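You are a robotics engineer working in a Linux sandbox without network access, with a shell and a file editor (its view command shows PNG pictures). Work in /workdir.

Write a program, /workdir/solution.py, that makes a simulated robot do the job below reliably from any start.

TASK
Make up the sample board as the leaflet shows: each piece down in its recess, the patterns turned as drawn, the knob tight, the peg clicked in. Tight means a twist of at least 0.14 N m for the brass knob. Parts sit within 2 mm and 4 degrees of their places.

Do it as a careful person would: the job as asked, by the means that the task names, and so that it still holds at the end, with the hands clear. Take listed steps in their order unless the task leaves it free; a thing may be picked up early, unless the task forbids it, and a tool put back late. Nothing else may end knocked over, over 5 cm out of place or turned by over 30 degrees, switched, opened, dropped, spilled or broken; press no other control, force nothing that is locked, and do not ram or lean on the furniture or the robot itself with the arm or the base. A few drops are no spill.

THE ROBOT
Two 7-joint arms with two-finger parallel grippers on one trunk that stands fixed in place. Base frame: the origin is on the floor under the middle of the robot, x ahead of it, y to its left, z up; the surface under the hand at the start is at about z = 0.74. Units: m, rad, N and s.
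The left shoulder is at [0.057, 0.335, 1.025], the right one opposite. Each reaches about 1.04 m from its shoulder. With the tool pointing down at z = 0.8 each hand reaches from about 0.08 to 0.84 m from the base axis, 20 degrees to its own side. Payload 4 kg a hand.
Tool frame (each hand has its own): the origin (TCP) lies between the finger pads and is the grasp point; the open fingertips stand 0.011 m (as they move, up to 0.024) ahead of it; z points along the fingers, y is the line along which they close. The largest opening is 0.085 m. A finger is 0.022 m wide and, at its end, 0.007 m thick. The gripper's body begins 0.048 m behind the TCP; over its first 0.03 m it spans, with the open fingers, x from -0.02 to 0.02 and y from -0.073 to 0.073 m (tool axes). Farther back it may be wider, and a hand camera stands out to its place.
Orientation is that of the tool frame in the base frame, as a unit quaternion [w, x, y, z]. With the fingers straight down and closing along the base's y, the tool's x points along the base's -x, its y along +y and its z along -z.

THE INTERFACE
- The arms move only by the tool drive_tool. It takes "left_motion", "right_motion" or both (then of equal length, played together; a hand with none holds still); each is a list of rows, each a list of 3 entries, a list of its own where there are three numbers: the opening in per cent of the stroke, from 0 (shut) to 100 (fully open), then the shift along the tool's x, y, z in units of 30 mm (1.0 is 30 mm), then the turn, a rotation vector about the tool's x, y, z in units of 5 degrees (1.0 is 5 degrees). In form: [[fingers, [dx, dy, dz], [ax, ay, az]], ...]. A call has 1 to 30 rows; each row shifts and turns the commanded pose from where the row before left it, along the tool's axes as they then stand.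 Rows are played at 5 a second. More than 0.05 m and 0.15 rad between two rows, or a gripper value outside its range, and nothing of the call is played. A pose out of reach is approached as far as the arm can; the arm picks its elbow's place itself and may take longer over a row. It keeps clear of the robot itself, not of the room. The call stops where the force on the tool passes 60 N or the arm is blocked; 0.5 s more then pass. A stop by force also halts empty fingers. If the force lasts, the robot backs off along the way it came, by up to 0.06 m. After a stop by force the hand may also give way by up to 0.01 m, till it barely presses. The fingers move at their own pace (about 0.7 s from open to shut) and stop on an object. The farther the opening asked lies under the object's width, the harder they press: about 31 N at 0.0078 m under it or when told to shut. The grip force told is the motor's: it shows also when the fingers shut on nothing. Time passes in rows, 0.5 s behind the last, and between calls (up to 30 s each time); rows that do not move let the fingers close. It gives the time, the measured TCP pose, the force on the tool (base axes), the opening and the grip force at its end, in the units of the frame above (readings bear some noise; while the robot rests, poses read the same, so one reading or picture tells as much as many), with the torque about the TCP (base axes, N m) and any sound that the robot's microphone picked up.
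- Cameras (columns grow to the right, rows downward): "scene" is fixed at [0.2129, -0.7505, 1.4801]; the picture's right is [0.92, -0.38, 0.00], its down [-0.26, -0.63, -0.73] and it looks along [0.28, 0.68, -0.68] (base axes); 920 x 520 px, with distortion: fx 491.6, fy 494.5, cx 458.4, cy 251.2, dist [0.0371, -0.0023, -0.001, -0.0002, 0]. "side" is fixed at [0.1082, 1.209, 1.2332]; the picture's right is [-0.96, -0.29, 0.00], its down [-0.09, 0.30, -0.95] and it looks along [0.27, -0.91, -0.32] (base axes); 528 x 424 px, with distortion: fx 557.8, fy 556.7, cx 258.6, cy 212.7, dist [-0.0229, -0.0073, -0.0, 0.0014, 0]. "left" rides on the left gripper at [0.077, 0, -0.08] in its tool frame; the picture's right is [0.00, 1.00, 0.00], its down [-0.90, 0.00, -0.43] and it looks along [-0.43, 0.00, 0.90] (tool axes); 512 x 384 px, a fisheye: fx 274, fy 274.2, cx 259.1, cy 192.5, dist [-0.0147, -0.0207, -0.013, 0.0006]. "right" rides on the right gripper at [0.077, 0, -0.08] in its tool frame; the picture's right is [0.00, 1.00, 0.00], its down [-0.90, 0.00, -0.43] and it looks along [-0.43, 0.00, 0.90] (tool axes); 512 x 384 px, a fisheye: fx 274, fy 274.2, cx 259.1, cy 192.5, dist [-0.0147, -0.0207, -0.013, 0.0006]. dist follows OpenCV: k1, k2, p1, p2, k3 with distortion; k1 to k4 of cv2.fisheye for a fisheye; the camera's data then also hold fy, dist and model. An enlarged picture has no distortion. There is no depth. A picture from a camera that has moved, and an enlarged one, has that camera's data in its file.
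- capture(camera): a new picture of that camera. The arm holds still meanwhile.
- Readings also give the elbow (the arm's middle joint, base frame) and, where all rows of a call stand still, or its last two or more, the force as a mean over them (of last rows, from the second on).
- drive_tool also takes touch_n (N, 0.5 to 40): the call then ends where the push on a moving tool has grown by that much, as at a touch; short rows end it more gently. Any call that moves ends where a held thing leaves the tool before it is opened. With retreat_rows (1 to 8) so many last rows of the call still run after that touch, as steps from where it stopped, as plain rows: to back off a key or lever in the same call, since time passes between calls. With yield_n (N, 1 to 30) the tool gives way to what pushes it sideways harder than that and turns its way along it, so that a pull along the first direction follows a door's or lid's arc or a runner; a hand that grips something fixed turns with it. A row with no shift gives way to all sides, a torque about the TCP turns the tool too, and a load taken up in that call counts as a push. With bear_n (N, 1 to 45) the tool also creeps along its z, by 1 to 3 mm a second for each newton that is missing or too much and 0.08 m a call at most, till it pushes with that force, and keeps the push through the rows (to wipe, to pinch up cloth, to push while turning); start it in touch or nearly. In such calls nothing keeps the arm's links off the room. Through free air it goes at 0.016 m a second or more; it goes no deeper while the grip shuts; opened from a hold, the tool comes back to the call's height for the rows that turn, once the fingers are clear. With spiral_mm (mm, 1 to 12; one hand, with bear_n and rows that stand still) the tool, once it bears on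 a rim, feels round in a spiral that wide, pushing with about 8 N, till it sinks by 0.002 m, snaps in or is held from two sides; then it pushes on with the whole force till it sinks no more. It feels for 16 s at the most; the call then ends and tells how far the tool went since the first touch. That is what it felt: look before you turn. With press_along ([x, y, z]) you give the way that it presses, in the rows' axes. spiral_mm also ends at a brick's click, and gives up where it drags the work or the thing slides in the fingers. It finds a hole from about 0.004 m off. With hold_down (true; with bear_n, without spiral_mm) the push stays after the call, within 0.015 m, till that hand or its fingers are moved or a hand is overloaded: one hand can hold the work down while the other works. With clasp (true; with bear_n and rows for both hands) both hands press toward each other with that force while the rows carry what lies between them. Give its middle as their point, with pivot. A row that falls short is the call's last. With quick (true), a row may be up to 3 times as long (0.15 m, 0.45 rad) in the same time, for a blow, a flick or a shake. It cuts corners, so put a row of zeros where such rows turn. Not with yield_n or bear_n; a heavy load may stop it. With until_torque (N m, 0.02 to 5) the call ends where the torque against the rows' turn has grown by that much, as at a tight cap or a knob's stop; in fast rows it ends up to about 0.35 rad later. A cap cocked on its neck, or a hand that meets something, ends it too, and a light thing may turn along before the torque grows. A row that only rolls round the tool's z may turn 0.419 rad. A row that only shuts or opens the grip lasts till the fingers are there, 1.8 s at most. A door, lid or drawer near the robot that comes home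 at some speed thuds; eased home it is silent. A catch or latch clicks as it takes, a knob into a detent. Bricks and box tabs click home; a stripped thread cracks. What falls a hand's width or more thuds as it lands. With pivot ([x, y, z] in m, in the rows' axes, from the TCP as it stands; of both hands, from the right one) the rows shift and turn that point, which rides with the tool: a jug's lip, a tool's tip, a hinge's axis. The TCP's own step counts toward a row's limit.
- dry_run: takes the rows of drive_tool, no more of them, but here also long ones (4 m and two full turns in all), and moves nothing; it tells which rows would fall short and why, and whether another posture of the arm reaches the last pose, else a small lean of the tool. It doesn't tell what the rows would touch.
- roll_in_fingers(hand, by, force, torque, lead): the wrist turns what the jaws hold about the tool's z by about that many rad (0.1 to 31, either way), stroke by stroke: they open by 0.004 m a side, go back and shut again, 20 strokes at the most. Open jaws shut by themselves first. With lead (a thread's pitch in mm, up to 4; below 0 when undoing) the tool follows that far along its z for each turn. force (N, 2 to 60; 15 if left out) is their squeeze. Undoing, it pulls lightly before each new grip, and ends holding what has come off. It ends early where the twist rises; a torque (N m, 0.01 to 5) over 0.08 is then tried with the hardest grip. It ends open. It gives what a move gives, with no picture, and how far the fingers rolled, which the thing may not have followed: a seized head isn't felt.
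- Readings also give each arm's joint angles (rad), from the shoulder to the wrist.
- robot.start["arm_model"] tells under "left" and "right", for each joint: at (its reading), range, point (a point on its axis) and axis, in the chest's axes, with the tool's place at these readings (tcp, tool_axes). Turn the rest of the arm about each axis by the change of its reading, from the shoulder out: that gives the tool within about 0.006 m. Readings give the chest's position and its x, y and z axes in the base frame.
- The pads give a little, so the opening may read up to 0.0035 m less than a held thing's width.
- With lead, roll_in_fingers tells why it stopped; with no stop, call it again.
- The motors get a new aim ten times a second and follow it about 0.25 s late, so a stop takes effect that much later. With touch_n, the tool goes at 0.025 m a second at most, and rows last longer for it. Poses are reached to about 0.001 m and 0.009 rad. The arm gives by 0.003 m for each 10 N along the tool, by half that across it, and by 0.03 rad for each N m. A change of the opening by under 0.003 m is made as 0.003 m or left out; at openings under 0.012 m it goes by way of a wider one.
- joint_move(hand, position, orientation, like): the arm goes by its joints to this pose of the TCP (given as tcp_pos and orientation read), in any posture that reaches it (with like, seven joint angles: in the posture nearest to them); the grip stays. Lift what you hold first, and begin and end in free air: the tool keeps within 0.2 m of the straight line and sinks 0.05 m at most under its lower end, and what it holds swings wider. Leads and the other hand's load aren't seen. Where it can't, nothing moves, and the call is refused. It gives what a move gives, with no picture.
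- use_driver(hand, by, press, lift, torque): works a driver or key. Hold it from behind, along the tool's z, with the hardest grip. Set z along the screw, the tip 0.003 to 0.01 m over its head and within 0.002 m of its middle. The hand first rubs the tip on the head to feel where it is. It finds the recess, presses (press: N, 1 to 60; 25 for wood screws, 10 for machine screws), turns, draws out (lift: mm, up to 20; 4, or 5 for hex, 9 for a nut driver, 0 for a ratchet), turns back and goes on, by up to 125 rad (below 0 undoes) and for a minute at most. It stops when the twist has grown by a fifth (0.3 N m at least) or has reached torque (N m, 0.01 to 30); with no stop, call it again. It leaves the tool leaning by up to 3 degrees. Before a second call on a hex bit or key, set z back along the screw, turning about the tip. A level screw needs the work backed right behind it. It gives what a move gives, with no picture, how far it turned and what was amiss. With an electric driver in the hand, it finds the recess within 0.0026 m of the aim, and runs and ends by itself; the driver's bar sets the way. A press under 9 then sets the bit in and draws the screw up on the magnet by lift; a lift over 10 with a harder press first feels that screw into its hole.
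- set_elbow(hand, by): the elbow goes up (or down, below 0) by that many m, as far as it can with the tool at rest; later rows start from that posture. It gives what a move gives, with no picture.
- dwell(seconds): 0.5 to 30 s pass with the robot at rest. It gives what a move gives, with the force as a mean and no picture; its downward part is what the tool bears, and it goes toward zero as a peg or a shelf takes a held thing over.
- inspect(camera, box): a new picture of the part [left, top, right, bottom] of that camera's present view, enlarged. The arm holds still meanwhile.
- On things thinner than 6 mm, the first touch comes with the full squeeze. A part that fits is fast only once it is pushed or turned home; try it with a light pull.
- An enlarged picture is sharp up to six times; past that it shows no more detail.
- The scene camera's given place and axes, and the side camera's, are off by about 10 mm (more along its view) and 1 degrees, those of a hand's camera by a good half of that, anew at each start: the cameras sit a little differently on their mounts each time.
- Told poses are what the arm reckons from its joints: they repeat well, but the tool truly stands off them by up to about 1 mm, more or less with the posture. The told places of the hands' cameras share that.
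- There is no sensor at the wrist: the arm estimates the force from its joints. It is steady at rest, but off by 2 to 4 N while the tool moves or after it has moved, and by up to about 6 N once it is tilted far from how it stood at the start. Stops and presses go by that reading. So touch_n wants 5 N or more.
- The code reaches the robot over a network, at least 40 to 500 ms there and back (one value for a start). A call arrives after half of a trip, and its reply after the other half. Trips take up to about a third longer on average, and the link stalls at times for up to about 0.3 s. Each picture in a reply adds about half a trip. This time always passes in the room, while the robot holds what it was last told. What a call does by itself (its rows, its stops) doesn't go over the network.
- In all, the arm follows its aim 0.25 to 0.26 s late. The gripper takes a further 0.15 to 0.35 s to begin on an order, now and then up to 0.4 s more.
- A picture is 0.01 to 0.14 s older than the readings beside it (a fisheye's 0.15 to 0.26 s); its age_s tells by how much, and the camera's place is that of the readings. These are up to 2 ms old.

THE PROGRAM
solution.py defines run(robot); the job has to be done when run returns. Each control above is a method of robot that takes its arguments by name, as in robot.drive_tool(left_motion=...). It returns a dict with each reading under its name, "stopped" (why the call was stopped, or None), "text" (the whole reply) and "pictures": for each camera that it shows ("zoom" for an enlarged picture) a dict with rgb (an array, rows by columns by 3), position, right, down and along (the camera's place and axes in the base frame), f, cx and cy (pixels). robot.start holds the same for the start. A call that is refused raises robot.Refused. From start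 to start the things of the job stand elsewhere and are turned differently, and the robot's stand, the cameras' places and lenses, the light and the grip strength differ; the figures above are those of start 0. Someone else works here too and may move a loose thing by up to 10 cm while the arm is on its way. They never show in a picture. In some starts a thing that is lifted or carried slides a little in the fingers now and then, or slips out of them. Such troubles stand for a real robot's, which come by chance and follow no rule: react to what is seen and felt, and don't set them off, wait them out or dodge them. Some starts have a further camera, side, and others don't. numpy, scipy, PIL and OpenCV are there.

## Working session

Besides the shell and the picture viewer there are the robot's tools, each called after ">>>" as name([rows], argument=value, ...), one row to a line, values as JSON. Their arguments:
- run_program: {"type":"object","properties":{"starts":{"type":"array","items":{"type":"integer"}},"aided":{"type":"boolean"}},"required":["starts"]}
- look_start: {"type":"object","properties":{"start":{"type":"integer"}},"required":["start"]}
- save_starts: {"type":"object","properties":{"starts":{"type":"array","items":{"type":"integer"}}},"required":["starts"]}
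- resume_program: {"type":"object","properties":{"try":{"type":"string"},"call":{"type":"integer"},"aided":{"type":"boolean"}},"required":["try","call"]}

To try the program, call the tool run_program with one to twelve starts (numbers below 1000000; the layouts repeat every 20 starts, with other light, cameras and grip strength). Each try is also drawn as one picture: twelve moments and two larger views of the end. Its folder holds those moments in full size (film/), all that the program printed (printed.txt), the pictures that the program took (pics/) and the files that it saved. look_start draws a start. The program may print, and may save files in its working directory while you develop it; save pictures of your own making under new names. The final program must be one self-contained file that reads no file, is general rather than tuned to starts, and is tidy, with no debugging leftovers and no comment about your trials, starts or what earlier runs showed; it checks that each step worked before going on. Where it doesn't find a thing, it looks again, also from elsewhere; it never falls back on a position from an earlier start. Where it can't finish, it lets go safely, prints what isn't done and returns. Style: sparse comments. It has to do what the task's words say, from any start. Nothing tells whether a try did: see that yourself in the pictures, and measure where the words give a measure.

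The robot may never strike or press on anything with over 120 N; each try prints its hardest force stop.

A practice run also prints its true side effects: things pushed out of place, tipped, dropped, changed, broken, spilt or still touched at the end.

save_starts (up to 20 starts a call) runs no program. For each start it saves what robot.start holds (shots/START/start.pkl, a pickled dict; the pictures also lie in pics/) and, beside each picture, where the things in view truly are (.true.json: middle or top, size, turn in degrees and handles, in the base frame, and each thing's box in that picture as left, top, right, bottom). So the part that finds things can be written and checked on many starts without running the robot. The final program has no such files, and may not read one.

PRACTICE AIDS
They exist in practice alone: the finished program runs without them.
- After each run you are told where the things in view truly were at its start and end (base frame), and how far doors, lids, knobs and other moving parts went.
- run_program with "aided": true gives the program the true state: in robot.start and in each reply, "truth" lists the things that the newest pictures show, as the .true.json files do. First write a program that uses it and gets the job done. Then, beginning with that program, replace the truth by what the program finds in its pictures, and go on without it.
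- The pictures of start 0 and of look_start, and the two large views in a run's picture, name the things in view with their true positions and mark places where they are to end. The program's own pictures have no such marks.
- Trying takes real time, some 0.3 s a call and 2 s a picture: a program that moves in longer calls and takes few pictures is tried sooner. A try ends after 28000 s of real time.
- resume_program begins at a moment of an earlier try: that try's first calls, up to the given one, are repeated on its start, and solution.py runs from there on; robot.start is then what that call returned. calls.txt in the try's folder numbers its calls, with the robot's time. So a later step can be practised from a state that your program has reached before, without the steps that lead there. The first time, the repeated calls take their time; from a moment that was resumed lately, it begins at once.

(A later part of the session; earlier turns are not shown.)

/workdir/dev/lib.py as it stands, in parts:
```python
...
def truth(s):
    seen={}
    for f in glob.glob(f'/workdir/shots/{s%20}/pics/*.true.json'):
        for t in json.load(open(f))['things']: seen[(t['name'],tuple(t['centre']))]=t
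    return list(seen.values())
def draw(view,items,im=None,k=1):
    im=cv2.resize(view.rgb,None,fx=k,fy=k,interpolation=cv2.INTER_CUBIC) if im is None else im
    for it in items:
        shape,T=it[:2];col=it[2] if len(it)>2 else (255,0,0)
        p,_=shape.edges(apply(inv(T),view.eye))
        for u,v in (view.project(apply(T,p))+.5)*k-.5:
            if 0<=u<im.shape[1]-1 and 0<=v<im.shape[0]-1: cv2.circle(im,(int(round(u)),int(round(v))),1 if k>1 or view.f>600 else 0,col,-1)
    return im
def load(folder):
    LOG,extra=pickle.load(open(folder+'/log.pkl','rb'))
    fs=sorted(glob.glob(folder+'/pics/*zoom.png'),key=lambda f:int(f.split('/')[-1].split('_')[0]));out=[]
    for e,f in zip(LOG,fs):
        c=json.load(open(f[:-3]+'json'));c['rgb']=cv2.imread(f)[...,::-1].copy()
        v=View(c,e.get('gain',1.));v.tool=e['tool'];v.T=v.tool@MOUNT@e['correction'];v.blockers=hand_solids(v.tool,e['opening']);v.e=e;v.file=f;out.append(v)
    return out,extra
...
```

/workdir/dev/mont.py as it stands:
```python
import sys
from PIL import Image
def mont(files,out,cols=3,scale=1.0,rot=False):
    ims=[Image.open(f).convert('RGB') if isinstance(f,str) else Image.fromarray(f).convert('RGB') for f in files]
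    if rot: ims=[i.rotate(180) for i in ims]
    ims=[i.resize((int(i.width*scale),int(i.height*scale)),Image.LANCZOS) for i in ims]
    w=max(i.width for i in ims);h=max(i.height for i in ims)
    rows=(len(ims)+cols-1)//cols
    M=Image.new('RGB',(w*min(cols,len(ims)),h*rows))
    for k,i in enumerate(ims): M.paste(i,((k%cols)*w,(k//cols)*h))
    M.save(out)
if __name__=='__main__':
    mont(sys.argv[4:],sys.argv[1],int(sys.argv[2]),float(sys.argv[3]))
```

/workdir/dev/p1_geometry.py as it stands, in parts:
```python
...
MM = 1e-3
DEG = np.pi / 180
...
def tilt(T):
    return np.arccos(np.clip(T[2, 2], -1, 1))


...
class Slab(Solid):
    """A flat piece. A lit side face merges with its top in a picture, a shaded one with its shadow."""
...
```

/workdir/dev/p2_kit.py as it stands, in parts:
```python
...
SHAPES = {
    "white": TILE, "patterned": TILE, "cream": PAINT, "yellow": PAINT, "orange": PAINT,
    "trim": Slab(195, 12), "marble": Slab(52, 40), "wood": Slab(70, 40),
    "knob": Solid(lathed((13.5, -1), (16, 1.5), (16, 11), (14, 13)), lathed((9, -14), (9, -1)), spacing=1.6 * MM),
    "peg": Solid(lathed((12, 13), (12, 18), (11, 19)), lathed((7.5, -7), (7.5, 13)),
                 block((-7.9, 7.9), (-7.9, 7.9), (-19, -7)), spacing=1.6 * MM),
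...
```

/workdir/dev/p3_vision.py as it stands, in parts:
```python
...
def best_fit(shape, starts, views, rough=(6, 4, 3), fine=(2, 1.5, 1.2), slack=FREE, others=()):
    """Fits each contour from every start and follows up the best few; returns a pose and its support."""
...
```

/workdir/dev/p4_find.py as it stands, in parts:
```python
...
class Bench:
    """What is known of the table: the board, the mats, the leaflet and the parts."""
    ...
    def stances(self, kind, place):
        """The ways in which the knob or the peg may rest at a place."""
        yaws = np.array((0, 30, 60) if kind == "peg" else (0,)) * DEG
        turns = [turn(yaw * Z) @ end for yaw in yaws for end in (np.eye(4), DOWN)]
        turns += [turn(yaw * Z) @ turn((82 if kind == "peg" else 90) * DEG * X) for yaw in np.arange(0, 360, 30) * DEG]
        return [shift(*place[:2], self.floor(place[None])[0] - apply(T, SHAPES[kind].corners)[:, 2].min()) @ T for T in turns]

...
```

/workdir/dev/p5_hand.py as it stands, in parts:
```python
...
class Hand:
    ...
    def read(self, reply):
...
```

```bash
cd /workdir/dev && cat p5_hand.py p6_plan.py
```

```text
# ---------------------------------------------------------------- the arms

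UPPER_ARM, FOREARM, WRIST_TO_TCP = 0.4208, 0.3143, 0.3095
ROLL_LIMIT = np.pi + 0.12


class Trouble(Exception):
    """A step did not work out."""


def tool_pose(place, facing, lean=(0, 0, 0)):
    """The tool pointing down with its camera toward the heading `facing`, then leant by a rotation vector."""
    return shift(*place) @ turn(lean) @ turn((facing + np.pi) * Z) @ DOWN


def lean_and_facing(T):
    lean = swing(-Z, T[:3, 2])
    return lean, heading(turn(-lean)[:3, :3] @ T[:3, 0])


class Hand:
    def __init__(self, robot, name):
        self.robot, self.name = robot, name
        self.side = 1 if name == "left" else -1
        self.shoulder = np.add(robot.start["chest position"], robot.start["arm_model"][name]["point"][1])
        self.correction, self.gain = np.eye(4), 1.0
        self.part, self.grasp = None, None
        self.biases = [np.zeros(3)]
        self.read(robot.start)
        self.aim, self.width = self.at, STROKE

    def read(self, reply):
        w, x, y, z = reply[f"{self.name}_orientation"]
        self.reading = pose(Rotation.from_quat([x, y, z, w]).as_matrix(), reply[f"{self.name}_tcp_pos"])
        self.at = nudged(self.reading, np.r_[0, 0, 0, np.mean(self.biases, axis=0)])
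        self.opening = reply[f"{self.name}_opening"]
        self.force = np.array(reply[f"{self.name}_force"])
        self.torque = np.array(reply[f"{self.name}_torque"])
        self.last_joint = -self.side * reply[f"{self.name}_joint angles"][6]

    def solids(self, tool):
        held = [(self.part.shape, tool @ self.grasp)] if self.part else []
        return hand_solids(tool, self.opening if self.part else self.width) + held

    def posture(self, T):
        """Stretch of the arm, bend of the wrist and roll of the last joint, with the elbow up."""
        arm = apply(T, -WRIST_TO_TCP * Z) - self.shoulder
        stretch, out = norm(arm), unit(arm)
        cos = np.clip((stretch ** 2 + FOREARM ** 2 - UPPER_ARM ** 2) / (2 * stretch * FOREARM), -1, 1)
        forearm = (cos * out - np.sqrt(1 - cos ** 2) * unit(Z - out[2] * out)) @ T[:3, :3]
        return stretch, np.arccos(np.clip(forearm[2], -1, 1)), heading(forearm)

    def strain(self, T):
        """0 for an easy pose, infinite for one out of reach."""
        stretch, bend, roll = self.posture(T)
        if not (0.27 < stretch < 0.722 and 0.2 < bend < 1.95):
            return np.inf
        return max(0, stretch - 0.69) / 0.03 + max(0, abs(roll) - 2.6) / 0.5 + max(0, 0.5 - bend) / 0.2

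    def route(self, goals, step=0.045, spin=0.14):
        """Poses row by row through the goals, turning the way round that the last joint allows."""
        poses, start = [], self.aim
        roll = self.last_joint + wrap(self.posture(start)[2] - self.last_joint)
        for goal in goals:
            (lean0, facing0), (lean1, facing1) = lean_and_facing(start), lean_and_facing(goal)
            way = goal[:3, 3] - start[:3, 3]
            if poses and np.allclose(goal, start):
                continue

            def between(t, turned):
                return tool_pose(start[:3, 3] + t * way, facing0 + turned, lean0 + t * (lean1 - lean0))

            options = []
            for sweep in wrap(facing1 - facing0) + np.array([0, 2, -2]) * np.pi:
                rolls = np.unwrap([roll] + [self.posture(between(t, t * sweep))[2] for t in np.linspace(0, 1, 9)])
                beyond = abs(rolls[-1]) > (ROLL_LIMIT + 0.25 if abs(sweep) < 0.3 and norm(way[:2]) < 0.06 else np.pi)
                options.append((beyond, abs(sweep), sweep, rolls[-1]))
            _, _, sweep, roll = min(options)
            leaning = norm(lean1 - lean0)
            n = int(max(norm(way) / step, leaning / (0.7 * spin))) + 1
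            blended = np.clip(sweep, -(n * spin - leaning), n * spin - leaning)
            rolling = int(np.ceil(abs(sweep - blended) / (2.7 * spin)))
            steps = [(1 / n, blended / n)] * n
            steps[n // 2:n // 2] = [(0, (sweep - blended) / max(rolling, 1))] * rolling
            poses += [between(t, turned) for t, turned in np.cumsum(steps, axis=0)]
            start = goal
        return poses

    def rows(self, poses):
        steps = [inv(a) @ b for a, b in zip([self.aim] + poses, poses)]
        percent = float(np.clip(100 * self.width / STROKE, 0, 100))
        return [[percent, (s[:3, 3] / 0.03).round(6).tolist(), (rotvec(s) / (5 * DEG)).round(6).tolist()] for s in steps]

    def play(self, poses, **options):
        """Drives through the poses and returns the last reply."""
        for first in range(0, len(poses), 30):
            chunk = poses[first:first + 30]
            reply = self.robot.drive_tool(**{f"{self.name}_motion": self.rows(chunk)}, **options)
            self.read(reply)
            miss = np.r_[self.at[:3, 3] - chunk[-1][:3, 3], rotvec(self.at @ inv(chunk[-1]))]
            if reply["stopped"] or "bear_n" in options or norm(miss[:3]) > 4 * MM or norm(miss[3:]) > 0.04:
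                self.aim = self.at
                break
            # Rows add to the commanded pose, about which the reached pose scatters.
            self.aim = nudged(chunk[-1], 0.3 * miss)
        return reply

    def move(self, *goals, step=0.045, spin=0.14):
        for _ in range(2):
            reply = self.play(self.route(goals, step, spin) + [goals[-1]])
            miss = inv(goals[-1]) @ self.at
            if norm(miss[:3, 3]) < 4 * MM and norm(rotvec(miss)) < 0.04:
                return
            if reply["stopped"] or norm(miss[:3, 3]) > 0.03:
                break
            goals = goals[-1:]
        raise Trouble(f"the {self.name} hand did not get there ({reply['stopped']})")

    def feel(self, goal, force=5.0, step=2 * MM):
        """Goes toward the goal until something is touched; tells whether it was."""
        return bool(self.play(self.route([goal], step, 0.03), touch_n=force)["stopped"])

    def grip(self, width, rows=1):
        self.width = width
        return self.play([self.aim] * rows)

    def camera(self, tool):
        return tool @ MOUNT @ self.correction

    def look(self, point, radius):
        """An enlarged picture of what lies within the radius about a point."""
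        wide = View(self.robot.start["pictures"][self.name])
        local = apply(inv(self.camera(self.at)), point)
        middle, half = wide.pixels(local), wide.f * np.arctan(radius / norm(local))
        middle = np.clip(middle, half, wide.extent - half)
        box = [int(v) for v in np.r_[middle - half, middle + half]]
        picture = self.robot.inspect(camera=self.name, box=box)["pictures"]["zoom"]
        view = View(picture, self.gain)
        # The camera's axes are told more finely than the tool's.
        view.tool = pose(view.T[:3, :3] @ MOUNT[:3, :3].T, self.at[:3, 3])
        self.biases.append(rotvec(view.tool @ inv(self.reading)))
        view.T, view.blockers = self.camera(view.tool), hand_solids(view.tool, self.opening)
        return view

    def within_reach(self, T, reach=0.705):
        """The pose, drawn toward the shoulder as far as need be."""
        inward = unit((self.shoulder - T[:3, 3]) * (1, 1, 0))
        for _ in range(120):
            if self.posture(T)[0] < reach:
                break
            T = shift(*0.005 * inward) @ T
        return T

    def over(self, place, roll):
        """The tool upright at a place, its last joint at the given roll."""
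        return self.within_reach(tool_pose(place, heading(place - self.shoulder) + roll))

    def rise(self, height):
        if self.aim[2, 3] < height - 3 * MM:
            self.move(self.within_reach(shift(z=height - self.aim[2, 3]) @ self.aim))

    def park(self):
        place = self.shoulder + (0.3, 0.21 * self.side, -0.02)
        if norm(self.aim[:3, 3] - place) > 0.02:
            self.rise(place[2] - 0.12)
            self.move(self.over(place, np.clip(self.last_joint, -2.5, 2.5)))


# ---------------------------------------------------------------- ways to hold and to place

class Hold:
    """A way to grip a part: the tool's pose in the part's frame, from where the fingertips end (mm)."""

    def __init__(self, about, tips, lean, width, cost=0.0):
        self.T = (turn(about * DEG * Z) @ shift(*np.array(tips) * MM) @ turn(lean * DEG * Y) @ DOWN
                  @ shift(z=-tip_length(width)))
        self.width, self.cost, self.from_above = width, cost, abs(lean) < 45


def holds_of(kind):
    if kind == "knob":
        return [hold for a in range(0, 360, 30) for hold in (
            Hold(a, (0, 0, -2), 0, 32 * MM), Hold(a, (0, 0, -3), 180, 18 * MM), Hold(a, (-8, 0, -2), 90, 32 * MM))]
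    if kind == "peg":
        return ([Hold(a, (0, 0, 7), lean, 24 * MM, abs(lean) / 10) for a in range(0, 360, 30) for lean in (0, 15, -15)]
                + [hold for a in ANY_TURN for hold in (
                    Hold(a, (0, 0, -7), 180, 16 * MM), Hold(a, (-4, 0, -9), 90, 16 * MM),
                    Hold(a, (0, 0, -9), 90, 16 * MM, 1), Hold(a, (-3, 0, -1), 90, 16 * MM, 1))])
    sizes = SHAPES[kind].size
    return [Hold(a, (off - 5 * np.sign(lean), 0, 11 * abs(np.sin(lean * DEG))), lean, width, abs(lean) / 10 + abs(off) / 9)
            for a, width in zip(ANY_TURN, (sizes[1], sizes[0]) * 2) if width < 0.075
            for lean in (0, 10, -10, 20, -20) for off in (0, 9, -9)]


HOLDS = {kind: holds_of(kind) for kind in SHAPES}


class Slot:
    def __init__(self, kind, u, v, turns):
        self.kind, self.part, self.tries = kind, None, 0
        height = -SHAPES[kind].corners[:, 2].min() - (0 if kind == "knob" else RECESS_DEPTH)
        self.seats = [shift(u * MM, v * MM, height) @ turn(angle * DEG * Z) for angle in turns]


def backed(tool, by):
    return tool @ shift(z=-by)


def crowding(bench, part, tool, width, spares):
    """How tight it is round the open fingers (0 for roomy, infinite for no room), and the opening to use."""
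    near = [(s, T) for s, T in bench.solids(part) if s.distance(apply(inv(T), tool[:3, 3])) < 0.2]
    options = [(2 * (4 / side - 1) + 2 * (spares[0] / spare - 1), side * MM, min(width + spare * MM, STROKE))
               for spare in spares for side in (4, 2.5, 1.2)]
    for cost, side, opening in sorted(options):
        poses = [shift(*side * compass(a * DEG)) @ tool for a in ANY_TURN] + [backed(tool, d) for d in (0.015, 0.04)]
        sweep = [hand_solids(T, opening) for T in poses] + [hand_solids(tool, width)]
        if all(lowest(solids) > bench.table + MM and gap(solids, near, MM) > 0.2 * MM for solids in sweep):
            return cost, opening
    return np.inf, STROKE


def cheapest(options, surcharge):
    """The option of least cost plus surcharge, working out as few surcharges as may be; None if all are infinite."""
    best, least = None, np.inf
    for option in sorted(options, key=lambda o: o[0]):
        if option[0] >= least:
            break
        total = option[0] + surcharge(*option[1:])
        if total < least:
            best, least = option[1:], total
    return best


PICK_SPARES, PLACE_SPARES = (16, 10, 6), (5,)
```

```bash
cd /workdir/dev && cat p7_job.py debug.py lib.py build.sh
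```

```text
# ---------------------------------------------------------------- the job

class Job:
    def __init__(self, robot):
        self.robot = robot
        self.hands = [Hand(robot, name) for name in ("left", "right")]
        self.steps = [[Slot(*entry) for entry in step] for step in STEPS]
        self.bench, self.busy = None, None

    def use(self, hand):
        for other in self.hands:
            if other is not hand:
                other.park()
        self.busy = hand

    def travel(self, hand, goal):
        """Takes the hand to a pose, over the parts and round the leaflet."""
        bench = self.bench

        def lifted(T, like):
            return shift(z=max(0, bench.board[2, 3] + 0.038 - min(lowest(hand.solids(P)) for P in like))) @ T

        start, end = lifted(hand.aim, [hand.aim]), lifted(goal, [goal])
        first, options = len(hand.route([start])), []
        for back in (0, 0.05, 0.1, 0.15, 0.2):
            via = [shift(*-back * bench.board[:3, 1]) @ T for T in (start, end)]
            via = [hand.within_reach(lifted(T, hand.route([start] + via)[first:]), 0.728) for T in via]
            room = min(gap(hand.solids(T), bench.leaflet) for T in hand.route([start] + via)[first:] + [end])
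            options.append((back / 50 - room, back, via))
            if room > 0.015:
                break
        hand.move(start, *min(options)[2], end, goal)

    # ------------------------------------------------------------ getting to know the bench

    def first_sight(self):
        guess = shift(0.5, 0, 0.74 + BOARD_HEIGHT) @ turn(-90 * DEG * Z)
        views = [View(self.robot.start["pictures"][hand.name]) for hand in self.hands]
        T, support = max((find_board(v, guess, 0.25, range(-40, 41, 4)) for v in views), key=lambda f: f[1])
        self.bench = Bench(shift(*T[:2, 3], guess[2, 3]) @ turn(heading(T[:3, 0]) * Z))

    def calibrate(self, hand):
        """Finds how the hand's camera sits on its mount and tints its pictures, and where the board is."""
        board = self.bench.board
        middle = board[:3, 3] + 0.04 * unit((hand.shoulder - board[:3, 3]) * (1, 1, 0))
        sightings, colours = [], []
        for roll, dx, dy in ((-135, -1, -1), (-45, 1, 1), (45, -1, 1), (135, 1, -1), (90, 0, 0), (0, -1, 0), (-90, 0, 1)):
            if len(sightings) < 4:
                hand.move(hand.over(middle + (0.055 * dx, 0.055 * dy * hand.side, 0.13), hand.side * roll * DEG))
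                view = hand.look(apply(hand.at, 0.13 * Z), 0.11)
                T, support = find_board(view, board, 0.035, (-2, 0, 2))
                if support > 0.8:
                    patch = apply(inv(T), hand.at[:3, 3]) * (1, 1, 0) + slab(120, 120, 0)
                    sightings.append((view.tool @ MOUNT, inv(view.T) @ T, patch))
                    points = raster(T, 0.13, 0.13, 5 * MM)
                    colours.append(sample(view.rgb, view.project(points))[view.sees(points)])
        if len(sightings) < 3:
            raise Trouble("the board was not found")
        hand.gain = 94 / np.median(np.vstack(colours), axis=0)

        def solve(height):
            def misfit(x):
                fix, B = nudged(np.eye(4), x[:6]), nudged(board, x[6:])
                errors = [apply(told @ fix @ seen, patch) - apply(B, patch) for told, seen, patch in sightings]
                return np.r_[np.ravel(errors) / MM, x[:6] / 0.02, (B[2, 3] - height) / 1e-5, B[:2, 2] / 1e-4]
            x = least_squares(misfit, np.zeros(12), x_scale=1e-3).x
            hand.correction, self.bench.board = nudged(np.eye(4), x[:6]), nudged(board, x[6:])

        solve(board[2, 3])
        spot = apply(self.bench.board, (-0.08, -0.079, 0) if hand.side > 0 else (0.08, -0.079, 0))
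        touch = tool_pose(spot + tip_length(0) * Z, heading(-hand.side * board[:3, 0]))
        hand.width = 0
        hand.move(backed(touch, 0.06), backed(touch, 0.015))
        if not hand.feel(backed(touch, -0.015)):
            raise Trouble("the board was not felt")
        solve(hand.at[2, 3] - tip_length(0))
        note('board', hand.name, self.bench.board[:3, 3] / MM, heading(self.bench.board[:3, 0]) / DEG)  #D
        hand.move(backed(touch, 0.08))
        hand.width = STROKE

    def sweep(self, hand):
        """Pictures of the hand's side of the table."""
        views = []
        for dx, dy in ((0.11, 0.24), (0, 0.24), (-0.11, 0.24), (-0.11, 0.42), (0, 0.42), (0.11, 0.42)):
            self.travel(hand, hand.over(self.bench.board[:3, 3] + (dx, dy * hand.side, 0.26), -hand.side * 150 * DEG))
            views.append(hand.look(apply(hand.at, (-0.01, 0, 0.26)), 0.2))
        return views

    def close_looks(self, place, radius, count=2):
        """Pictures of a place from near by and from different sides."""
        hand = min(self.hands, key=lambda h: norm(h.shoulder - place))
        self.use(hand)
        hand.width = STROKE
        views, facings = [], []
        for _ in range(count):
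            options = []
            for facing in np.arange(0, 360, 15) * DEG:
                wish = tool_pose(place + 0.025 * compass(facing) + (0.04 + radius) * Z, facing)
                tool = hand.within_reach(wish)
                cost = (hand.strain(tool) + norm((tool - wish)[:3, 3]) / 0.03 + abs(hand.posture(tool)[2] - hand.last_joint) / 3
                        + sum(3 * max(0, 1.9 - abs(wrap(facing - f))) for f in facings))
                options.append((cost, tool, facing))
            choice = cheapest(options, lambda T, _: 0 if gap(hand.solids(T), self.bench.leaflet) > 0.012 else np.inf)
            if choice:
                facings.append(choice[1])
                self.travel(hand, choice[0])
                views.append(hand.look(place, radius))
        return views

    def explore(self):
        self.first_sight()
        views = []
        for hand in self.hands[::-1]:
            self.use(hand)
            tag('cal')  #D
            self.calibrate(hand)
            tag('survey')  #D
            views += self.sweep(hand)
        plan = Plan(views, self.bench.board, 0.62, 0.32)
        self.bench.find_leaflet(plan, views)
        self.bench.find_mats(plan)
        self.bench.find_parts(plan, views)
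        note('missing', self.bench.missing())  #D

    # ------------------------------------------------------------ moving parts

    def choose(self, slots):
        """The easiest way to take a loose part straight to one of the slots."""
        bench, options = self.bench, []
        for part, hand, slot in itertools.product(bench.loose, self.hands, slots):
            if part.kind == slot.kind:
                for hold in HOLDS[part.kind]:
                    grip = part.T @ hold.T
                    cost = hold.cost + hand.strain(grip) + tilt(grip @ DOWN) ** 2 * 4 + 0.5 * (hand is not self.busy)
                    if hold.from_above and tilt(grip @ DOWN) < 0.7 and cost < np.inf:
                        for seat in slot.seats:
                            tool = bench.board @ seat @ hold.T
                            way = abs(hand.posture(tool)[2] - hand.posture(grip)[2]) / 10 + norm(tool[:3, 3] - hand.shoulder)
                            options.append((cost + hand.strain(tool) + way, hand, part, hold, slot, seat))
        at_pick = functools.cache(lambda part, hold: crowding(bench, part, part.T @ hold.T, hold.width, PICK_SPARES)[0])

        def surcharge(hand, part, hold, slot, seat):
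            if at_pick(part, hold) == np.inf:
                return np.inf
            return at_pick(part, hold) + crowding(bench, part, bench.board @ seat @ hold.T, hold.width, PLACE_SPARES)[0]
        return cheapest(options, surcharge)

    def pick(self, hand, part, hold):
        bench = self.bench
        self.use(hand)
        hand.width = crowding(bench, part, part.T @ hold.T, hold.width, PICK_SPARES)[1]
        self.travel(hand, backed(part.T @ hold.T, 0.05))
        tag('pick', kind=part.kind, T=part.T)  #D
        view = hand.look(part.place, 0.03 + part.shape.size.max() / 2)
        others = [p for p in bench.loose + bench.fitted if p is not part]
        if isinstance(part.shape, Slab):
            T, support = bench.settle(part.shape, [part.T], [view], others)
        else:
            T, support = best_fit(part.shape, [part.T], [view], slack=RESTING)
        note('pick', hand.name, part.kind, support, (T - part.T)[:3, 3] / MM, tilt(part.T) / DEG, tilt(T) / DEG, hold.cost)  #D
        keep(fit=T)  #D
        part.T = T
        grip = T @ hold.T
        hand.move(backed(grip, 0.035))
        if hand.feel(grip, 8, 5 * MM):
            raise Trouble(f"the fingers met something above the {part.kind} piece")
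        hand.grip(max(hold.width - 9 * MM, 0), 2)
        note(' grip', hand.opening / MM, hand.force)  #D
        if not -5 * MM < hand.opening - hold.width < 2 * MM:
            raise Trouble(f"the fingers missed the {part.kind} piece")
        bench.loose.remove(part)
        hand.part, hand.grasp = part, inv(hand.at) @ T

    def see_board(self, view, others=()):
        bench = self.bench
        others = list(others) + [(p.shape, p.T) for p in bench.fitted]
        T, support = fit(RIMS, bench.board, [view], (3, 2, 1.5, 1, 1), (3 * MM, 3 * MM, 1 * MM, 0.004, 0.004, 0.01), others)
        note(' board', support, (T - bench.board)[:3, 3] / MM, rotvec(T @ inv(bench.board)) / MM)  #D
        keep(board=T)  #D
        return T

    def insert(self, hand, slot, seat):
        bench, part = self.bench, hand.part
        self.travel(hand, shift(z=RECESS_DEPTH + 0.012) @ bench.board @ seat @ inv(hand.grasp))
        for attempt in range(4):
            tag('hover', kind=part.kind, T=hand.at @ hand.grasp, seat=seat)  #D
            view = hand.look(apply(hand.at @ hand.grasp, (0, 0, 0)) + 0.02 * hand.at[:3, 0], 0.085)
            T, support = best_fit(part.shape, [view.tool @ hand.grasp], [view], (3, 2, 1.5), (1.2, 1, 1))
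            keep(fit=T)  #D
            change = inv(view.tool) @ T
            note(' held', support, (change - hand.grasp)[:3, 3] / MM, rotvec(change @ inv(hand.grasp)) / DEG)  #D
            hand.grasp = inv(view.tool) @ T
            home = self.see_board(view, [(part.shape, T)]) @ seat @ inv(hand.grasp)
            hand.move(shift(z=RECESS_DEPTH + 0.009) @ home)
            touched = hand.feel(shift(z=-4 * MM) @ home)
            note(' touch', touched, (hand.at - home)[:3, 3] / MM, hand.force)  #D
            if hand.at[2, 3] - home[2, 3] < 2.5 * MM:
                break
            hand.move(shift(z=RECESS_DEPTH + 0.012) @ home)
        hand.grip(hand.opening + 6 * MM, 2)
        hand.part = None
        hand.move(shift(z=0.05) @ hand.aim)
        tag('check', kind=part.kind, T=bench.board @ seat, seat=seat)  #D
        view = hand.look(apply(bench.board @ seat, (0, 0, 0)), 0.085)
        T, support = best_fit(part.shape, [bench.board @ seat], [view], (3, 2, 1.5), (1.2, 1, 1), others=[(p.shape, p.T) for p in bench.fitted])
        keep(fit=T)  #D
        part.T = bench.board @ seat
        bench.fitted.append(part)
        off = inv(self.see_board(view)) @ T
        note(' check', support, (off - seat)[:3, 3] / MM, rotvec(off @ inv(seat)) / DEG)  #D
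        slot.part = part

    def work(self):
        self.explore()
        for kind in ('peg', 'knob'):
            for part in self.bench.loose:
                if part.kind == kind:
                    tag(kind, T=part.T, kind=kind)
                    self.close_looks(part.place, 0.04, 3)
        for step in self.steps[:STAGES]:
            while slots := [slot for slot in step if not slot.part and slot.kind not in ('knob', 'peg')]:
                slots = [s for s in slots if s.kind == slots[0].kind]
                hand, part, hold, slot, seat = self.choose(slots)
                self.pick(hand, part, hold)
                self.insert(hand, slot, seat)


def run(robot):
    job = Job(robot)
    JOBS.append(job)  #D
    job.work()


import pickle, time, traceback
np.set_printoptions(precision=1, suppress=True, linewidth=200)
LOG, JOBS, TAG, NOTES = [], [], {}, []
CLOCK = [0.0]
def note(*items):
    NOTES.append('%5.0f ' % CLOCK[0] + ' '.join('%.2f' % i if isinstance(i, (float, np.floating)) else str(i) for i in items))
def tag(name, **more):
    TAG.clear(); TAG.update(more, tag=name)
def keep(**more):
    LOG[-1].update(more)
_look, _read, _run = Hand.look, Hand.read, run
def look(self, point, radius):
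    v = _look(self, point, radius)
    b = JOBS[0].bench
    LOG.append(dict(TAG, hand=self.name, tool=v.tool, opening=self.opening, correction=self.correction, gain=self.gain, time=CLOCK[0],
                    bench=b and (b.board, [(m.size, T) for m, T in b.mats], [T for _, T in b.leaflet], [(p.kind, p.T) for p in b.loose], [(p.kind, p.T) for p in b.fitted])))
    return v
def read(self, reply):
    _read(self, reply); CLOCK[0] = reply['time_s']
    lines = [l for l in reply['text'].splitlines() if not l.startswith(('left_', 'right_', 'chest', 'time_s'))]
    text = ' / '.join(lines)
    if 'changed by as much' in text: text = text.replace(reply['stopped'] or '', 'TOUCH')
    if text and CLOCK[0] > 0: TEXTS.append('%5.0f ' % CLOCK[0] + text)
TEXTS = []
Hand.look, Hand.read = look, read
def run(robot):
    t0 = time.process_time()
    try:
        _run(robot)
    except Exception:
        print(traceback.format_exc()[-700:])
    finally:
        print('sim %.0f cpu %.0f' % (CLOCK[0], time.process_time() - t0))
        pickle.dump((LOG, None), open('log.pkl', 'wb'))
        open('notes.txt', 'w').write('\n'.join(NOTES) + '\n')
        open('texts.txt', 'w').write('\n'.join(TEXTS) + '\n')
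import glob,sys,pickle,json,time
for _f in sorted(glob.glob('/workdir/dev/p[0-9]*_*.py')): exec(compile(open(_f).read(),_f,'exec'))
sys.path.insert(0,'/workdir/dev')
from mont import mont
np.set_printoptions(precision=2,suppress=True,linewidth=170)
def truth(s):
    seen={}
    for f in glob.glob(f'/workdir/shots/{s%20}/pics/*.true.json'):
        for t in json.load(open(f))['things']: seen[(t['name'],tuple(t['centre']))]=t
    return list(seen.values())
def draw(view,items,im=None,k=1):
    im=cv2.resize(view.rgb,None,fx=k,fy=k,interpolation=cv2.INTER_CUBIC) if im is None else im
    for it in items:
        shape,T=it[:2];col=it[2] if len(it)>2 else (255,0,0)
        p,_=shape.edges(apply(inv(T),view.eye))
        for u,v in (view.project(apply(T,p))+.5)*k-.5:
            if 0<=u<im.shape[1]-1 and 0<=v<im.shape[0]-1: cv2.circle(im,(int(round(u)),int(round(v))),1 if k>1 or view.f>600 else 0,col,-1)
    return im
def load(folder):
    LOG,extra=pickle.load(open(folder+'/log.pkl','rb'))
    fs=sorted(glob.glob(folder+'/pics/*zoom.png'),key=lambda f:int(f.split('/')[-1].split('_')[0]));out=[]
    for e,f in zip(LOG,fs):
        c=json.load(open(f[:-3]+'json'));c['rgb']=cv2.imread(f)[...,::-1].copy()
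        v=View(c,e.get('gain',1.));v.tool=e['tool'];v.T=v.tool@MOUNT@e['correction'];v.blockers=hand_solids(v.tool,e['opening']);v.e=e;v.file=f;out.append(v)
    return out,extra
def survey(s):
    return load(glob.glob(f'/workdir/runs/00[567]_start{s}')[0])
def crop(view,items,half=55,k=2.5):
    im=draw(view,items,k=k);c=np.round(view.project(items[0][1][:3,3])*k).astype(int);h=int(half*k)
    return cv2.getRectSubPix(im,(2*h,2*h),(float(c[0]),float(c[1])))
def balanced(s):
    V,B=survey(s)
    for h in B:
        if h not in('left','right'): continue
        P=raster(B[h],.13,.13,.005)
        g=0.37*255/np.median(np.vstack([sample(v.rgb,v.project(P))[v.sees(P)] for v in V if v.e['tag']=='cal' and v.e['hand']==h]),axis=0)
        for v in V:
            if v.e['hand']==h: v.gain=g
    return V,B
def planpic(plan,bench):
    im=np.clip(cv2.cvtColor(plan.lab,cv2.COLOR_Lab2RGB)*290,0,255).astype('u1')
    px=lambda P:(apply(inv(plan.frame),P)[...,:2]/plan.step+np.array(plan.seen.shape[::-1])//2).round().astype(np.int32)
    for sh,T in bench.solids():
        for part in sh.parts: cv2.polylines(im,[cv2.convexHull(px(apply(T,part)))],True,(255,0,0))
    for p in bench.loose:
        if p.kind=='patterned': cv2.circle(im,tuple(px(apply(p.T,(.02,.02,0)))),3,(0,0,255),-1)
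    im=im[::-1].copy()
    for p in bench.loose:
        u,v=px(p.place);cv2.putText(im,p.kind[:2]+'%d'%(tilt(p.T)/DEG),(u-14,len(im)-v+4),0,.38,(0,0,200) if p.kind!='peg' else (0,255,255))
    return im
def bench(s):
    B,m,l,p=pickle.load(open(f'/tmp/bench{s}.pkl','rb'));b=Bench(B);b.mats=[(Slab(*z/MM,spacing=.01),T) for z,T in m];b.leaflet=[(LEAFLET,T) for T in l];b.loose=[Part(*q[:2]) for q in p];return b
#!/bin/bash
cd /workdir/dev
if [ "$1" = final ]; then cat p[0-9]*_*.py | grep -v '#D$' > ../solution.py
else cat p[0-9]*_*.py debug.py > ../solution.py; echo "$1" >> ../solution.py; fi
python3 -m py_compile ../solution.py && wc -l ../solution.py; rm -rf ../__pycache__
```

```bash
cd /workdir && cat runs/008_start5/notes.txt | cut -c1-150; ls runs/008_start5; sort -k2 runs/008_start5/texts.txt | cut -c7-200 | uniq -c | sort -rn | head -20
```

```text
   20 board right [488.  -59.9 759. ] -90.28
   60 board left [488.6 -60.4 759.1] -89.92
   78 missing []
  130 pick left trim 0.69 [ 0.4 -0.6 -0.5] 0.61 0.06 0.00
  135  grip 12.00 [-0.1 -0.7  0.2]
  138  held 0.82 [0.6 0.5 1. ] [ 0.1 -1.   0. ]
  138  board 0.89 [ 0.2  0.1 -0.2] [ 1.4 -1.6  0.4]
  142  touch True [1.3 0.3 3.1] [ 1.1 -0.3 -1.2]
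  143  held 0.83 [-0.  -0.  -0.2] [-0.  -1.2  0.1]
  143  board 0.91 [ 0.3 -0.2 -0.1] [ 1.  -1.2  1. ]
  148  touch True [-0.2  0.1 -1.4] [ 1.  -0.5 -0.5]
  150  board 0.87 [ 0.3 -0.1  0. ] [ 0.3 -1.2  0.1]
  150  check 0.94 [ 20.4   0.5 -10.3] [-0.1  4.5  0.3]
  156 pick left white 0.93 [-0.3  0.4 -0.2] 0.36 0.17 0.00
  162  grip 44.70 [0.6 0.6 1.3]
  164  held 0.92 [-0.8 -0.2  0.4] [ 0.3  0.7 -0. ]
  164  board 0.88 [0.3 0.1 0.2] [ 0.8 -1.3 -0.5]
  169  touch True [ 0.1 -0.7 -0.7] [2.1 1.  0.8]
  172  board 0.86 [0.4 0.1 0. ] [ 0.9 -1.  -1.1]
  172  check 0.92 [ 0.2 -0.1 -1. ] [-0.  -0.2  0.1]
  178 pick left white 0.92 [-0.4  0.1 -0.5] 0.33 0.18 0.00
  183  grip 44.70 [1.2 0.  0.9]
  187  held 0.75 [-0.6  0.5  0.3] [-0.3  0.7 -0.8]
  187  board 0.94 [-0.2  0.2  0.3] [-0.7 -0.7  0.6]
  191  touch True [ 0.3  0.5 -1. ] [0.6 0.9 0.4]
  194  board 0.84 [-0.3  0.2  0.2] [ 0.7 -0.6  0.9]
  194  check 0.92 [ 0.2  0.2 -1. ] [0.2 0.1 0.1]
  198 pick left white 0.92 [-0.5  0.3 -0.4] 0.29 0.03 0.00
  203  grip 45.30 [ 1.3 -1.4  0. ]
  205  held 0.90 [-0.9  0.3  0.6] [0.3 0.9 0.2]
  205  board 0.83 [0.1 0.  0.3] [-0.2 -0.2  1.4]
  210  touch True [ 0.3  0.6 -0.7] [1.1 0.8 0.6]
  212  board 0.84 [0.  0.1 0. ] [ 0.  -0.6  1.6]
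  212  check 0.91 [ 0.2  0.5 -0.7] [0.1 0.2 0.1]
  221 pick right white 0.90 [ 1.4  0.7 -0.9] 0.30 0.65 0.00
  227  grip 45.30 [ 0.2  2.8 -0.8]
  231  held 0.85 [0.3 0.  3.8] [-0.1 -2.9  0.3]
  231  board 0.92 [-0.9  0.1  0.1] [ 0.6 -0.9 -5.8]
  235  touch True [-0.1  0.5 -0.5] [ 1.3  0.9 -0.3]
  238  board 0.89 [-0.9  0.1 -0.2] [ 0.5 -0.2 -6.2]
  238  check 0.93 [-0.4 -0.5 -0.9] [-0.1  0.3 -0. ]
  243 pick right white 0.88 [ 0.5 -0.3 -0.3] 0.28 0.18 0.00
  249  grip 44.70 [ 1.5  1.3 -0.7]
  252  held 0.74 [-1.2 -0.   0.6] [-0.3  0.5  0.2]
  252  board 0.74 [-1.2 -0.2  0.1] [ 1.4 -0.4 -6. ]
  256  touch True [-0.7 -0.5 -0.9] [1.8 0.2 0.7]
  259  board 0.73 [-1.2 -0.3 -0.1] [ 0.6 -0.7 -6. ]
  259  check 0.96 [-0.4 -0.6 -0.7] [ 0.1 -0.4 -0.1]
  263 pick right white 0.90 [-0.3 -0.  -0.7] 0.06 0.16 0.00
  268  grip 44.70 [ 1.   1.4 -0.9]
  271  held 0.91 [-0.2 -0.2  0.2] [ 0.1 -0.3  0.3]
  271  board 0.83 [-1.   0.1 -0.2] [-0.   0.2 -6.1]
  275  touch True [ 0.3  0.2 -0.2] [1.7 0.9 0. ]
  278  board 0.81 [-1.1  0.1 -0. ] [ 0.1 -0.1 -6.5]
  278  check 0.91 [-0.2  0.3 -0.8] [-0.4 -0.1  0.3]
  282 pick right white 0.92 [-0.2 -0.1 -0.6] 0.22 0.05 0.00
  288  grip 44.70 [1.2 3.  0.2]
  292  held 0.69 [-0.8 -0.7  0.7] [0.2 1.1 0.1]
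  292  board 0.79 [-1.2  0.  -0.4] [ 1.5 -0.2 -6.7]
  296  touch True [-0.5 -0.5 -0.2] [ 1.3  1.3 -0.6]
  299  board 0.72 [-1.1 -0.2 -0.2] [ 0.  -0.1 -5.9]
  299  check 0.91 [-0.3 -0.6 -0.7] [ 0.3 -0.2 -0. ]
  303 pick right white 0.91 [-1.5 -0.  -0.4] 15.83 14.24 1.00
  309  grip 44.70 [ 1.  -0.1 -1.3]
  313  held 0.77 [-0.5 -1.6  0.2] [-0.8  1.8 -0. ]
  313  board 0.69 [-1.4 -0.2 -0.1] [-0.  -0.6 -6.4]
  317  touch True [ 0.5 -0.2  2.3] [ 0.8  1.3 -1.4]
  320  board 0.68 [-1.6 -0.   0.1] [-0.4 -0.1 -6.3]
  320  check 0.91 [-0.3 -0.4 -1. ] [-0.5 -0.3 -0.1]
  324 pick right cream 0.94 [-0.2  0.8 -0.9] 0.52 0.03 0.00
  330  grip 60.00 [ 2.5  0.6 -1.2]
  333  held 0.92 [-0.5 -0.1 -0.3] [0.3 1.1 0.3]
  333  board 0.88 [-1.5  1.5 -0.1] [-1.  -1.3 -4.8]
  338  touch True [-0.2 -0.1  0.1] [ 2.7  1.6 -0.6]
  340  board 0.80 [-1.1  1.1  0.1] [-0.1  0.3 -5.2]
  340  check 0.88 [-0.5 -0.1 -0.5] [-0.   0.3 -0.2]
  350 pick left yellow 0.97 [-0.9 -0.  -0.4] 0.35 0.09 0.00
  356  grip 39.90 [1.  1.8 0.6]
  359  held 0.93 [-0.2  1.2  0.1] [-0.3 -0.  -0. ]
  359  board 0.91 [-0.1 -0.3  0.3] [-1.   1.2  3. ]
  363  touch True [ 0.2 -0.2  3.2] [ 1.1  0.2 -0.3]
  364  held 0.94 [-0. -0. -0.] [ 0.1  0.8 -0.1]
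  364  board 0.87 [-0.5 -0.4  0.4] [-0.6  0.8  2. ]
  368  touch True [ 0.2  0.3 -0.3] [1.7 0.9 2.2]
  371  board 0.73 [-0.5 -0.2  0.2] [0.7 0.5 1.7]
  371  check 0.93 [ 0.4  0.1 -0.2] [0.1 0.  0. ]
  376 pick left orange 0.96 [ 0.2 -0.1 -0.6] 0.24 0.10 0.00
  382  grip 39.90 [1.9 1.3 1.9]
  386  held 0.93 [-0.7 -0.8 -0.1] [-0.   0.4 -0.2]
  386  board 0.88 [ 0.1 -0.4  0.2] [1.1 0.6 0.9]
  390  touch False [-0.5 -0.3 -0.6] [-1.  -2.2  4. ]
  393  board 0.74 [ 0.5 -0.5  0.2] [-0.5 -0.5 -1.3]
  393  check 0.93 [-0.3 -0.4 -0.8] [-0.2 -0.2  0.2]
  398 pick left patterned 0.93 [-0.8  0.8 -0.8] 0.31 0.59 0.00
  404  grip 45.30 [0.8 0.1 0.8]
  406  held 0.93 [-0.5 -0.1 -0.2] [ 0.   0.1 -0. ]
  406  board 0.84 [-0.2 -0.3  0.5] [-1.1  1.2  0.9]
  411  touch True [-0.   0.9 -0.2] [0.6 0.3 0.1]
  413  board 0.86 [-0.1 -0.1  0.1] [0.5 0.5 0.6]
  413  check 0.91 [ 0.1 -0.  -0.9] [0.2 0.2 0.2]
  418 pick left patterned 0.91 [ 0.2 -1.6 -0.2] 16.13 15.83 0.00
  424  grip 45.30 [0.8 0.7 1.5]
  428  held 0.93 [-0.5 -0.3 -0.5] [-0.9  2.5 -0.4]
  428  board 0.78 [ 0.2 -0.3  0.1] [0.4 0.3 0.8]
  432  touch True [-0.5 -0.3  0.1] [-0.3 -0.4  2. ]
  435  board 0.81 [ 0.3 -0.4 -0. ] [0.7 0.1 1. ]
  435  check 0.96 [-0.2 -0.1 -0.9] [ 0.1 -0.2 -0.3]
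  447 pick right patterned 0.91 [-1.   0.3 -0.3] 0.34 0.20 0.00
  452  grip 45.30 [ 1.6 -0.1 -2.2]
  456  held 0.81 [-1.  -0.2 -0. ] [ 0.7  0.2 -0.2]
  456  board 0.64 [-1.8  0.3 -0.1] [ 0.1 -0.  -6.4]
  461  touch True [-0.1  0.1 -0.4] [-0.2  0.9 -0.5]
  464  board 0.54 [-1.7  0.6  0.1] [ 0.5  0.4 -4.7]
  464  check 0.90 [ 0.  -0.2 -1.1] [-0.3 -0.2 -0.5]
  468 pick right patterned 0.93 [-0.3  0.1 -0.6] 0.37 0.02 0.00
  473  grip 44.70 [1.9 0.3 0. ]
  477  held 0.80 [-0.8 -0.1  0.6] [-0.   1.2  0.3]
  477  board 0.93 [-0.4  0.8 -0. ] [ 0.2  0.5 -5.8]
  481  touch True [ 0.3  0.4 -0.4] [ 2.1  2.  -0.9]
  484  board 0.75 [-0.5  0.8 -0. ] [ 0.3  0.  -5.8]
  484  check 0.90 [ 0.2  0.3 -0.9] [-0.   0.4 -0. ]
  487 pick right marble 0.81 [-0.6  1.3 -0. ] 0.34 0.33 0.00
  492  grip 39.90 [ 1.6  1.5 -1.7]
  496  held 0.84 [-0.5 -0.6  2.2] [-0.8 -0.4 -0.4]
  496  board 0.89 [-0.6  0.9  0.2] [ 0.6 -1.3 -5.8]
  500  touch True [-0.5 -0.5  1.3] [-0.3  3.   0.1]
  503  board 0.66 [-0.5  1.1  0. ] [ 0.4 -0.2 -4.5]
  503  check 0.89 [ 0.5 -0.2  0.9] [-0.2 -0.4 -0.4]
  507 pick right wood 0.91 [0.3 1.4 0.1] 0.45 0.43 0.00
  513  grip 39.90 [ 0.6  1.9 -0.5]
  517  held 0.79 [ 0.1 -1.6 -0.8] [-0.2  0.   0.3]
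  517  board 0.82 [-0.5  0.2  0. ] [-0.2  0.1 -5.3]
  521  touch True [ 0.1 -0.4  2. ] [1.4 1.7 0. ]
  524  board 0.54 [-0.5  0.5  0.3] [-0.1  0.5 -2.7]
  524  check 0.94 [ 0.1 -0.3  0.8] [-0.1 -0.  -0.3]
calls.txt
film
film.png
log.pkl
notes.txt
pics
printed.txt
solution.py
texts.txt
      7 right joints allow a turn about the tool's z of: [4.887, -2.967]
      6 left joints allow a turn about the tool's z of: [5.934, -1.571]
      6 left joints allow a turn about the tool's z of: [2.618, -4.363]
      5 left joints allow a turn about the tool's z of: [5.76, -1.396]
      5 left joints allow a turn about the tool's z of: [5.236, -1.222]
      4 right joints allow a turn about the tool's z of: [5.76, -2.793]
      4 right joints allow a turn about the tool's z of: [5.411, -1.396]
      4 right joints allow a turn about the tool's z of: [5.061, -3.316]
      4 right joints allow a turn about the tool's z of: [4.887, -3.665]
      4 right joints allow a turn about the tool's z of: [4.538, -2.618]
      4 right joints allow a turn about the tool's z of: [4.363, -4.014]
      4 right joints allow a turn about the tool's z of: [4.014, -4.014]
      4 right joints allow a turn about the tool's z of: [3.84, -4.712]
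      4 right joints allow a turn about the tool's z of: [3.665, -3.142]
      4 right joints allow a turn about the tool's z of: [2.967, -4.712]
      4 right joints allow a turn about the tool's z of: [2.793, -5.236]
      4 right joints allow a turn about the tool's z of: [2.793, -4.712]
      4 right joints allow a turn about the tool's z of: [1.92, -5.934]
      4 left joints allow a turn about the tool's z of: [6.283, -1.92]
      4 left joints allow a turn about the tool's z of: [6.283, -1.571]
```

```bash
cd /workdir && sed -e 's/\(left\|right\) joints allow a turn about the tool.s z of: \[[^]]*\]//g' runs/008_start5/texts.txt | cut -c7-400 | sed -e 's/[0-9.-]\+/N/g' | sort | uniq -c | sort -rn | head -20; cat runs/008_start5/printed.txt
```

```text
    191 
     21  / TOUCH
sim 524 cpu 35
```

View /workdir/runs/008_start5/film.png

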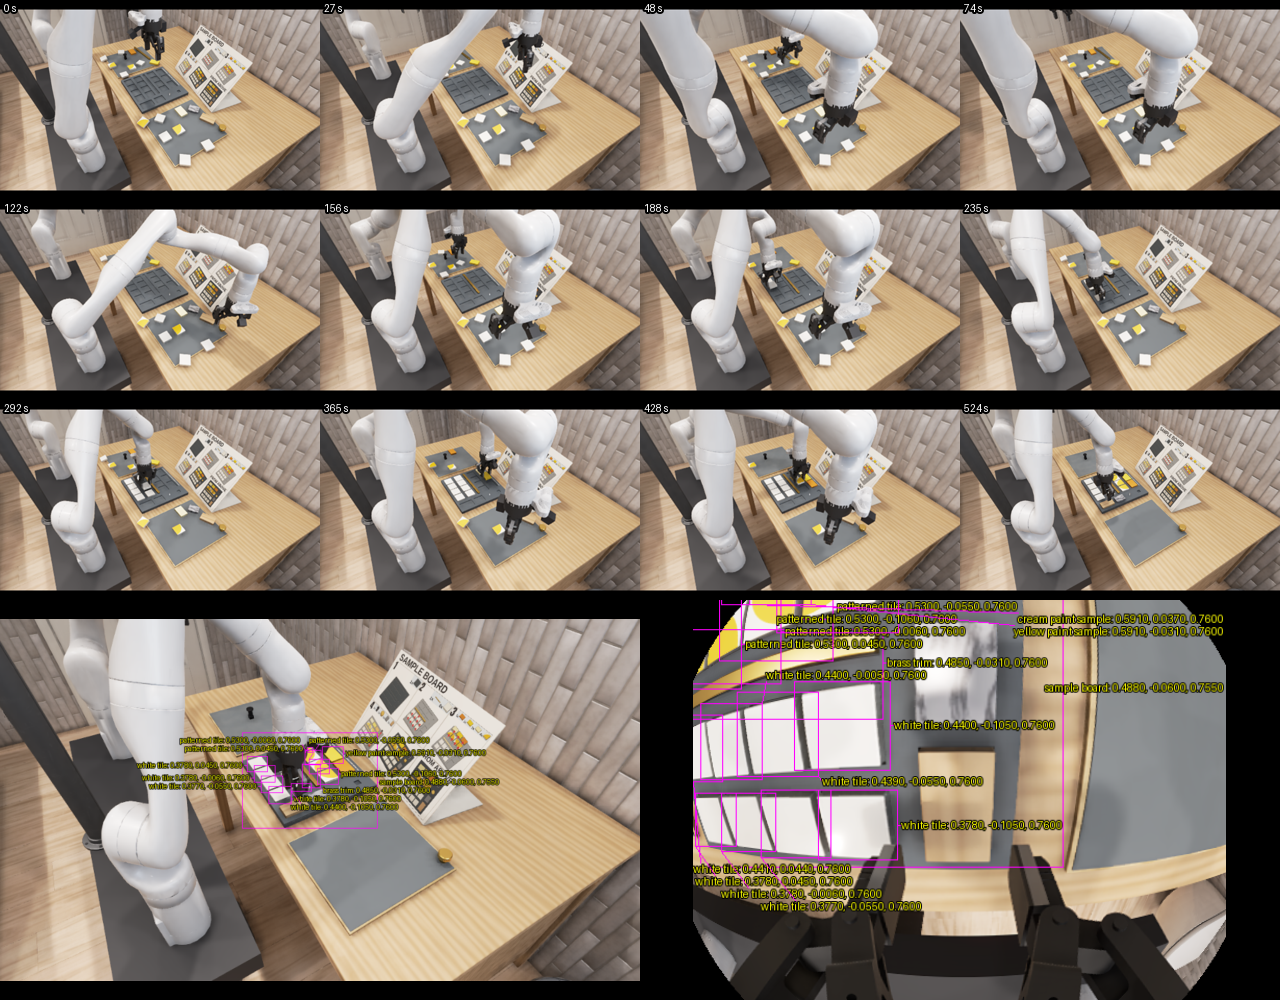

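```bash
cd /workdir/dev && export OMP_NUM_THREADS=1 OPENBLAS_NUM_THREADS=1 && cat > t23.py <<'E'
exec(open('lib.py').read())
for s in (2,6,9):
  seen=set()
  for t in truth(s):
    if t['name'] not in seen and s==2: print({k:v for k,v in t.items() if k!='box'})
    seen.add(t['name'])
V,_=load('/workdir/runs/008_start5')
ims=[]
for kind in('peg','knob'):
    vs=[v for v in V if v.e['tag']==kind]
    b=Bench(vs[0].e['bench'][0]);b.mats=[(Slab(*z/MM,spacing=.01),T) for z,T in vs[0].e['bench'][1]]
    T,sup=best_fit(SHAPES[kind],b.stances(kind,vs[0].e['T'][:3,3]),vs,(8,6,4,3),(2,1.5,1,1))
    print(kind,sup,T[:3,3]/MM,tilt(T)/DEG,vs[0].rgb.shape)
    for v in vs: ims.append(draw(v,[(SHAPES[kind],T)]))
h=min(i.shape[0] for i in ims)
ims=[cv2.resize(i,(500,500)) for i in ims]
cv2.imwrite('/tmp/a.png',np.vstack([np.hstack(ims[:3]),np.hstack(ims[3:])])[...,::-1])
E
python3 t23.py
```

```text
{'name': 'sample board', 'centre': [0.467, 0.036, 0.755], 'size': [0.286, 0.29, 0.031], 'yaw': -92.0, 'tilt': 0, 'foot_top_z': [0.74, 0.771]}
{'name': 'white tile', 'centre': [0.353, 0.451, 0.755], 'size': [0.045, 0.045, 0.012], 'yaw': 104.0, 'tilt': 0, 'foot_top_z': [0.749, 0.761]}
{'name': 'brass trim', 'centre': [0.628, 0.424, 0.755], 'size': [0.195, 0.012, 0.012], 'yaw': -14.0, 'tilt': 0, 'foot_top_z': [0.749, 0.761]}
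{'name': 'patterned tile', 'centre': [0.328, 0.375, 0.753], 'size': [0.045, 0.045, 0.012], 'yaw': -154.0, 'tilt': 15, 'foot_top_z': [0.74, 0.766]}
{'name': 'cream paint sample', 'centre': [0.488, -0.165, 0.755], 'size': [0.06, 0.04, 0.012], 'yaw': -169.0, 'tilt': 0, 'foot_top_z': [0.749, 0.761]}
{'name': 'yellow paint sample', 'centre': [0.529, 0.278, 0.755], 'size': [0.06, 0.04, 0.012], 'yaw': -91.0, 'tilt': 0, 'foot_top_z': [0.749, 0.761]}
peg 0.692828417139232 [463.03 295.62 768.75] 0.26932465766777264 (512, 512, 3)
knob 0.8454745801045798 [ 619.21 -480.66  764.6 ] 0.4511505680937405 (512, 512, 3)
```

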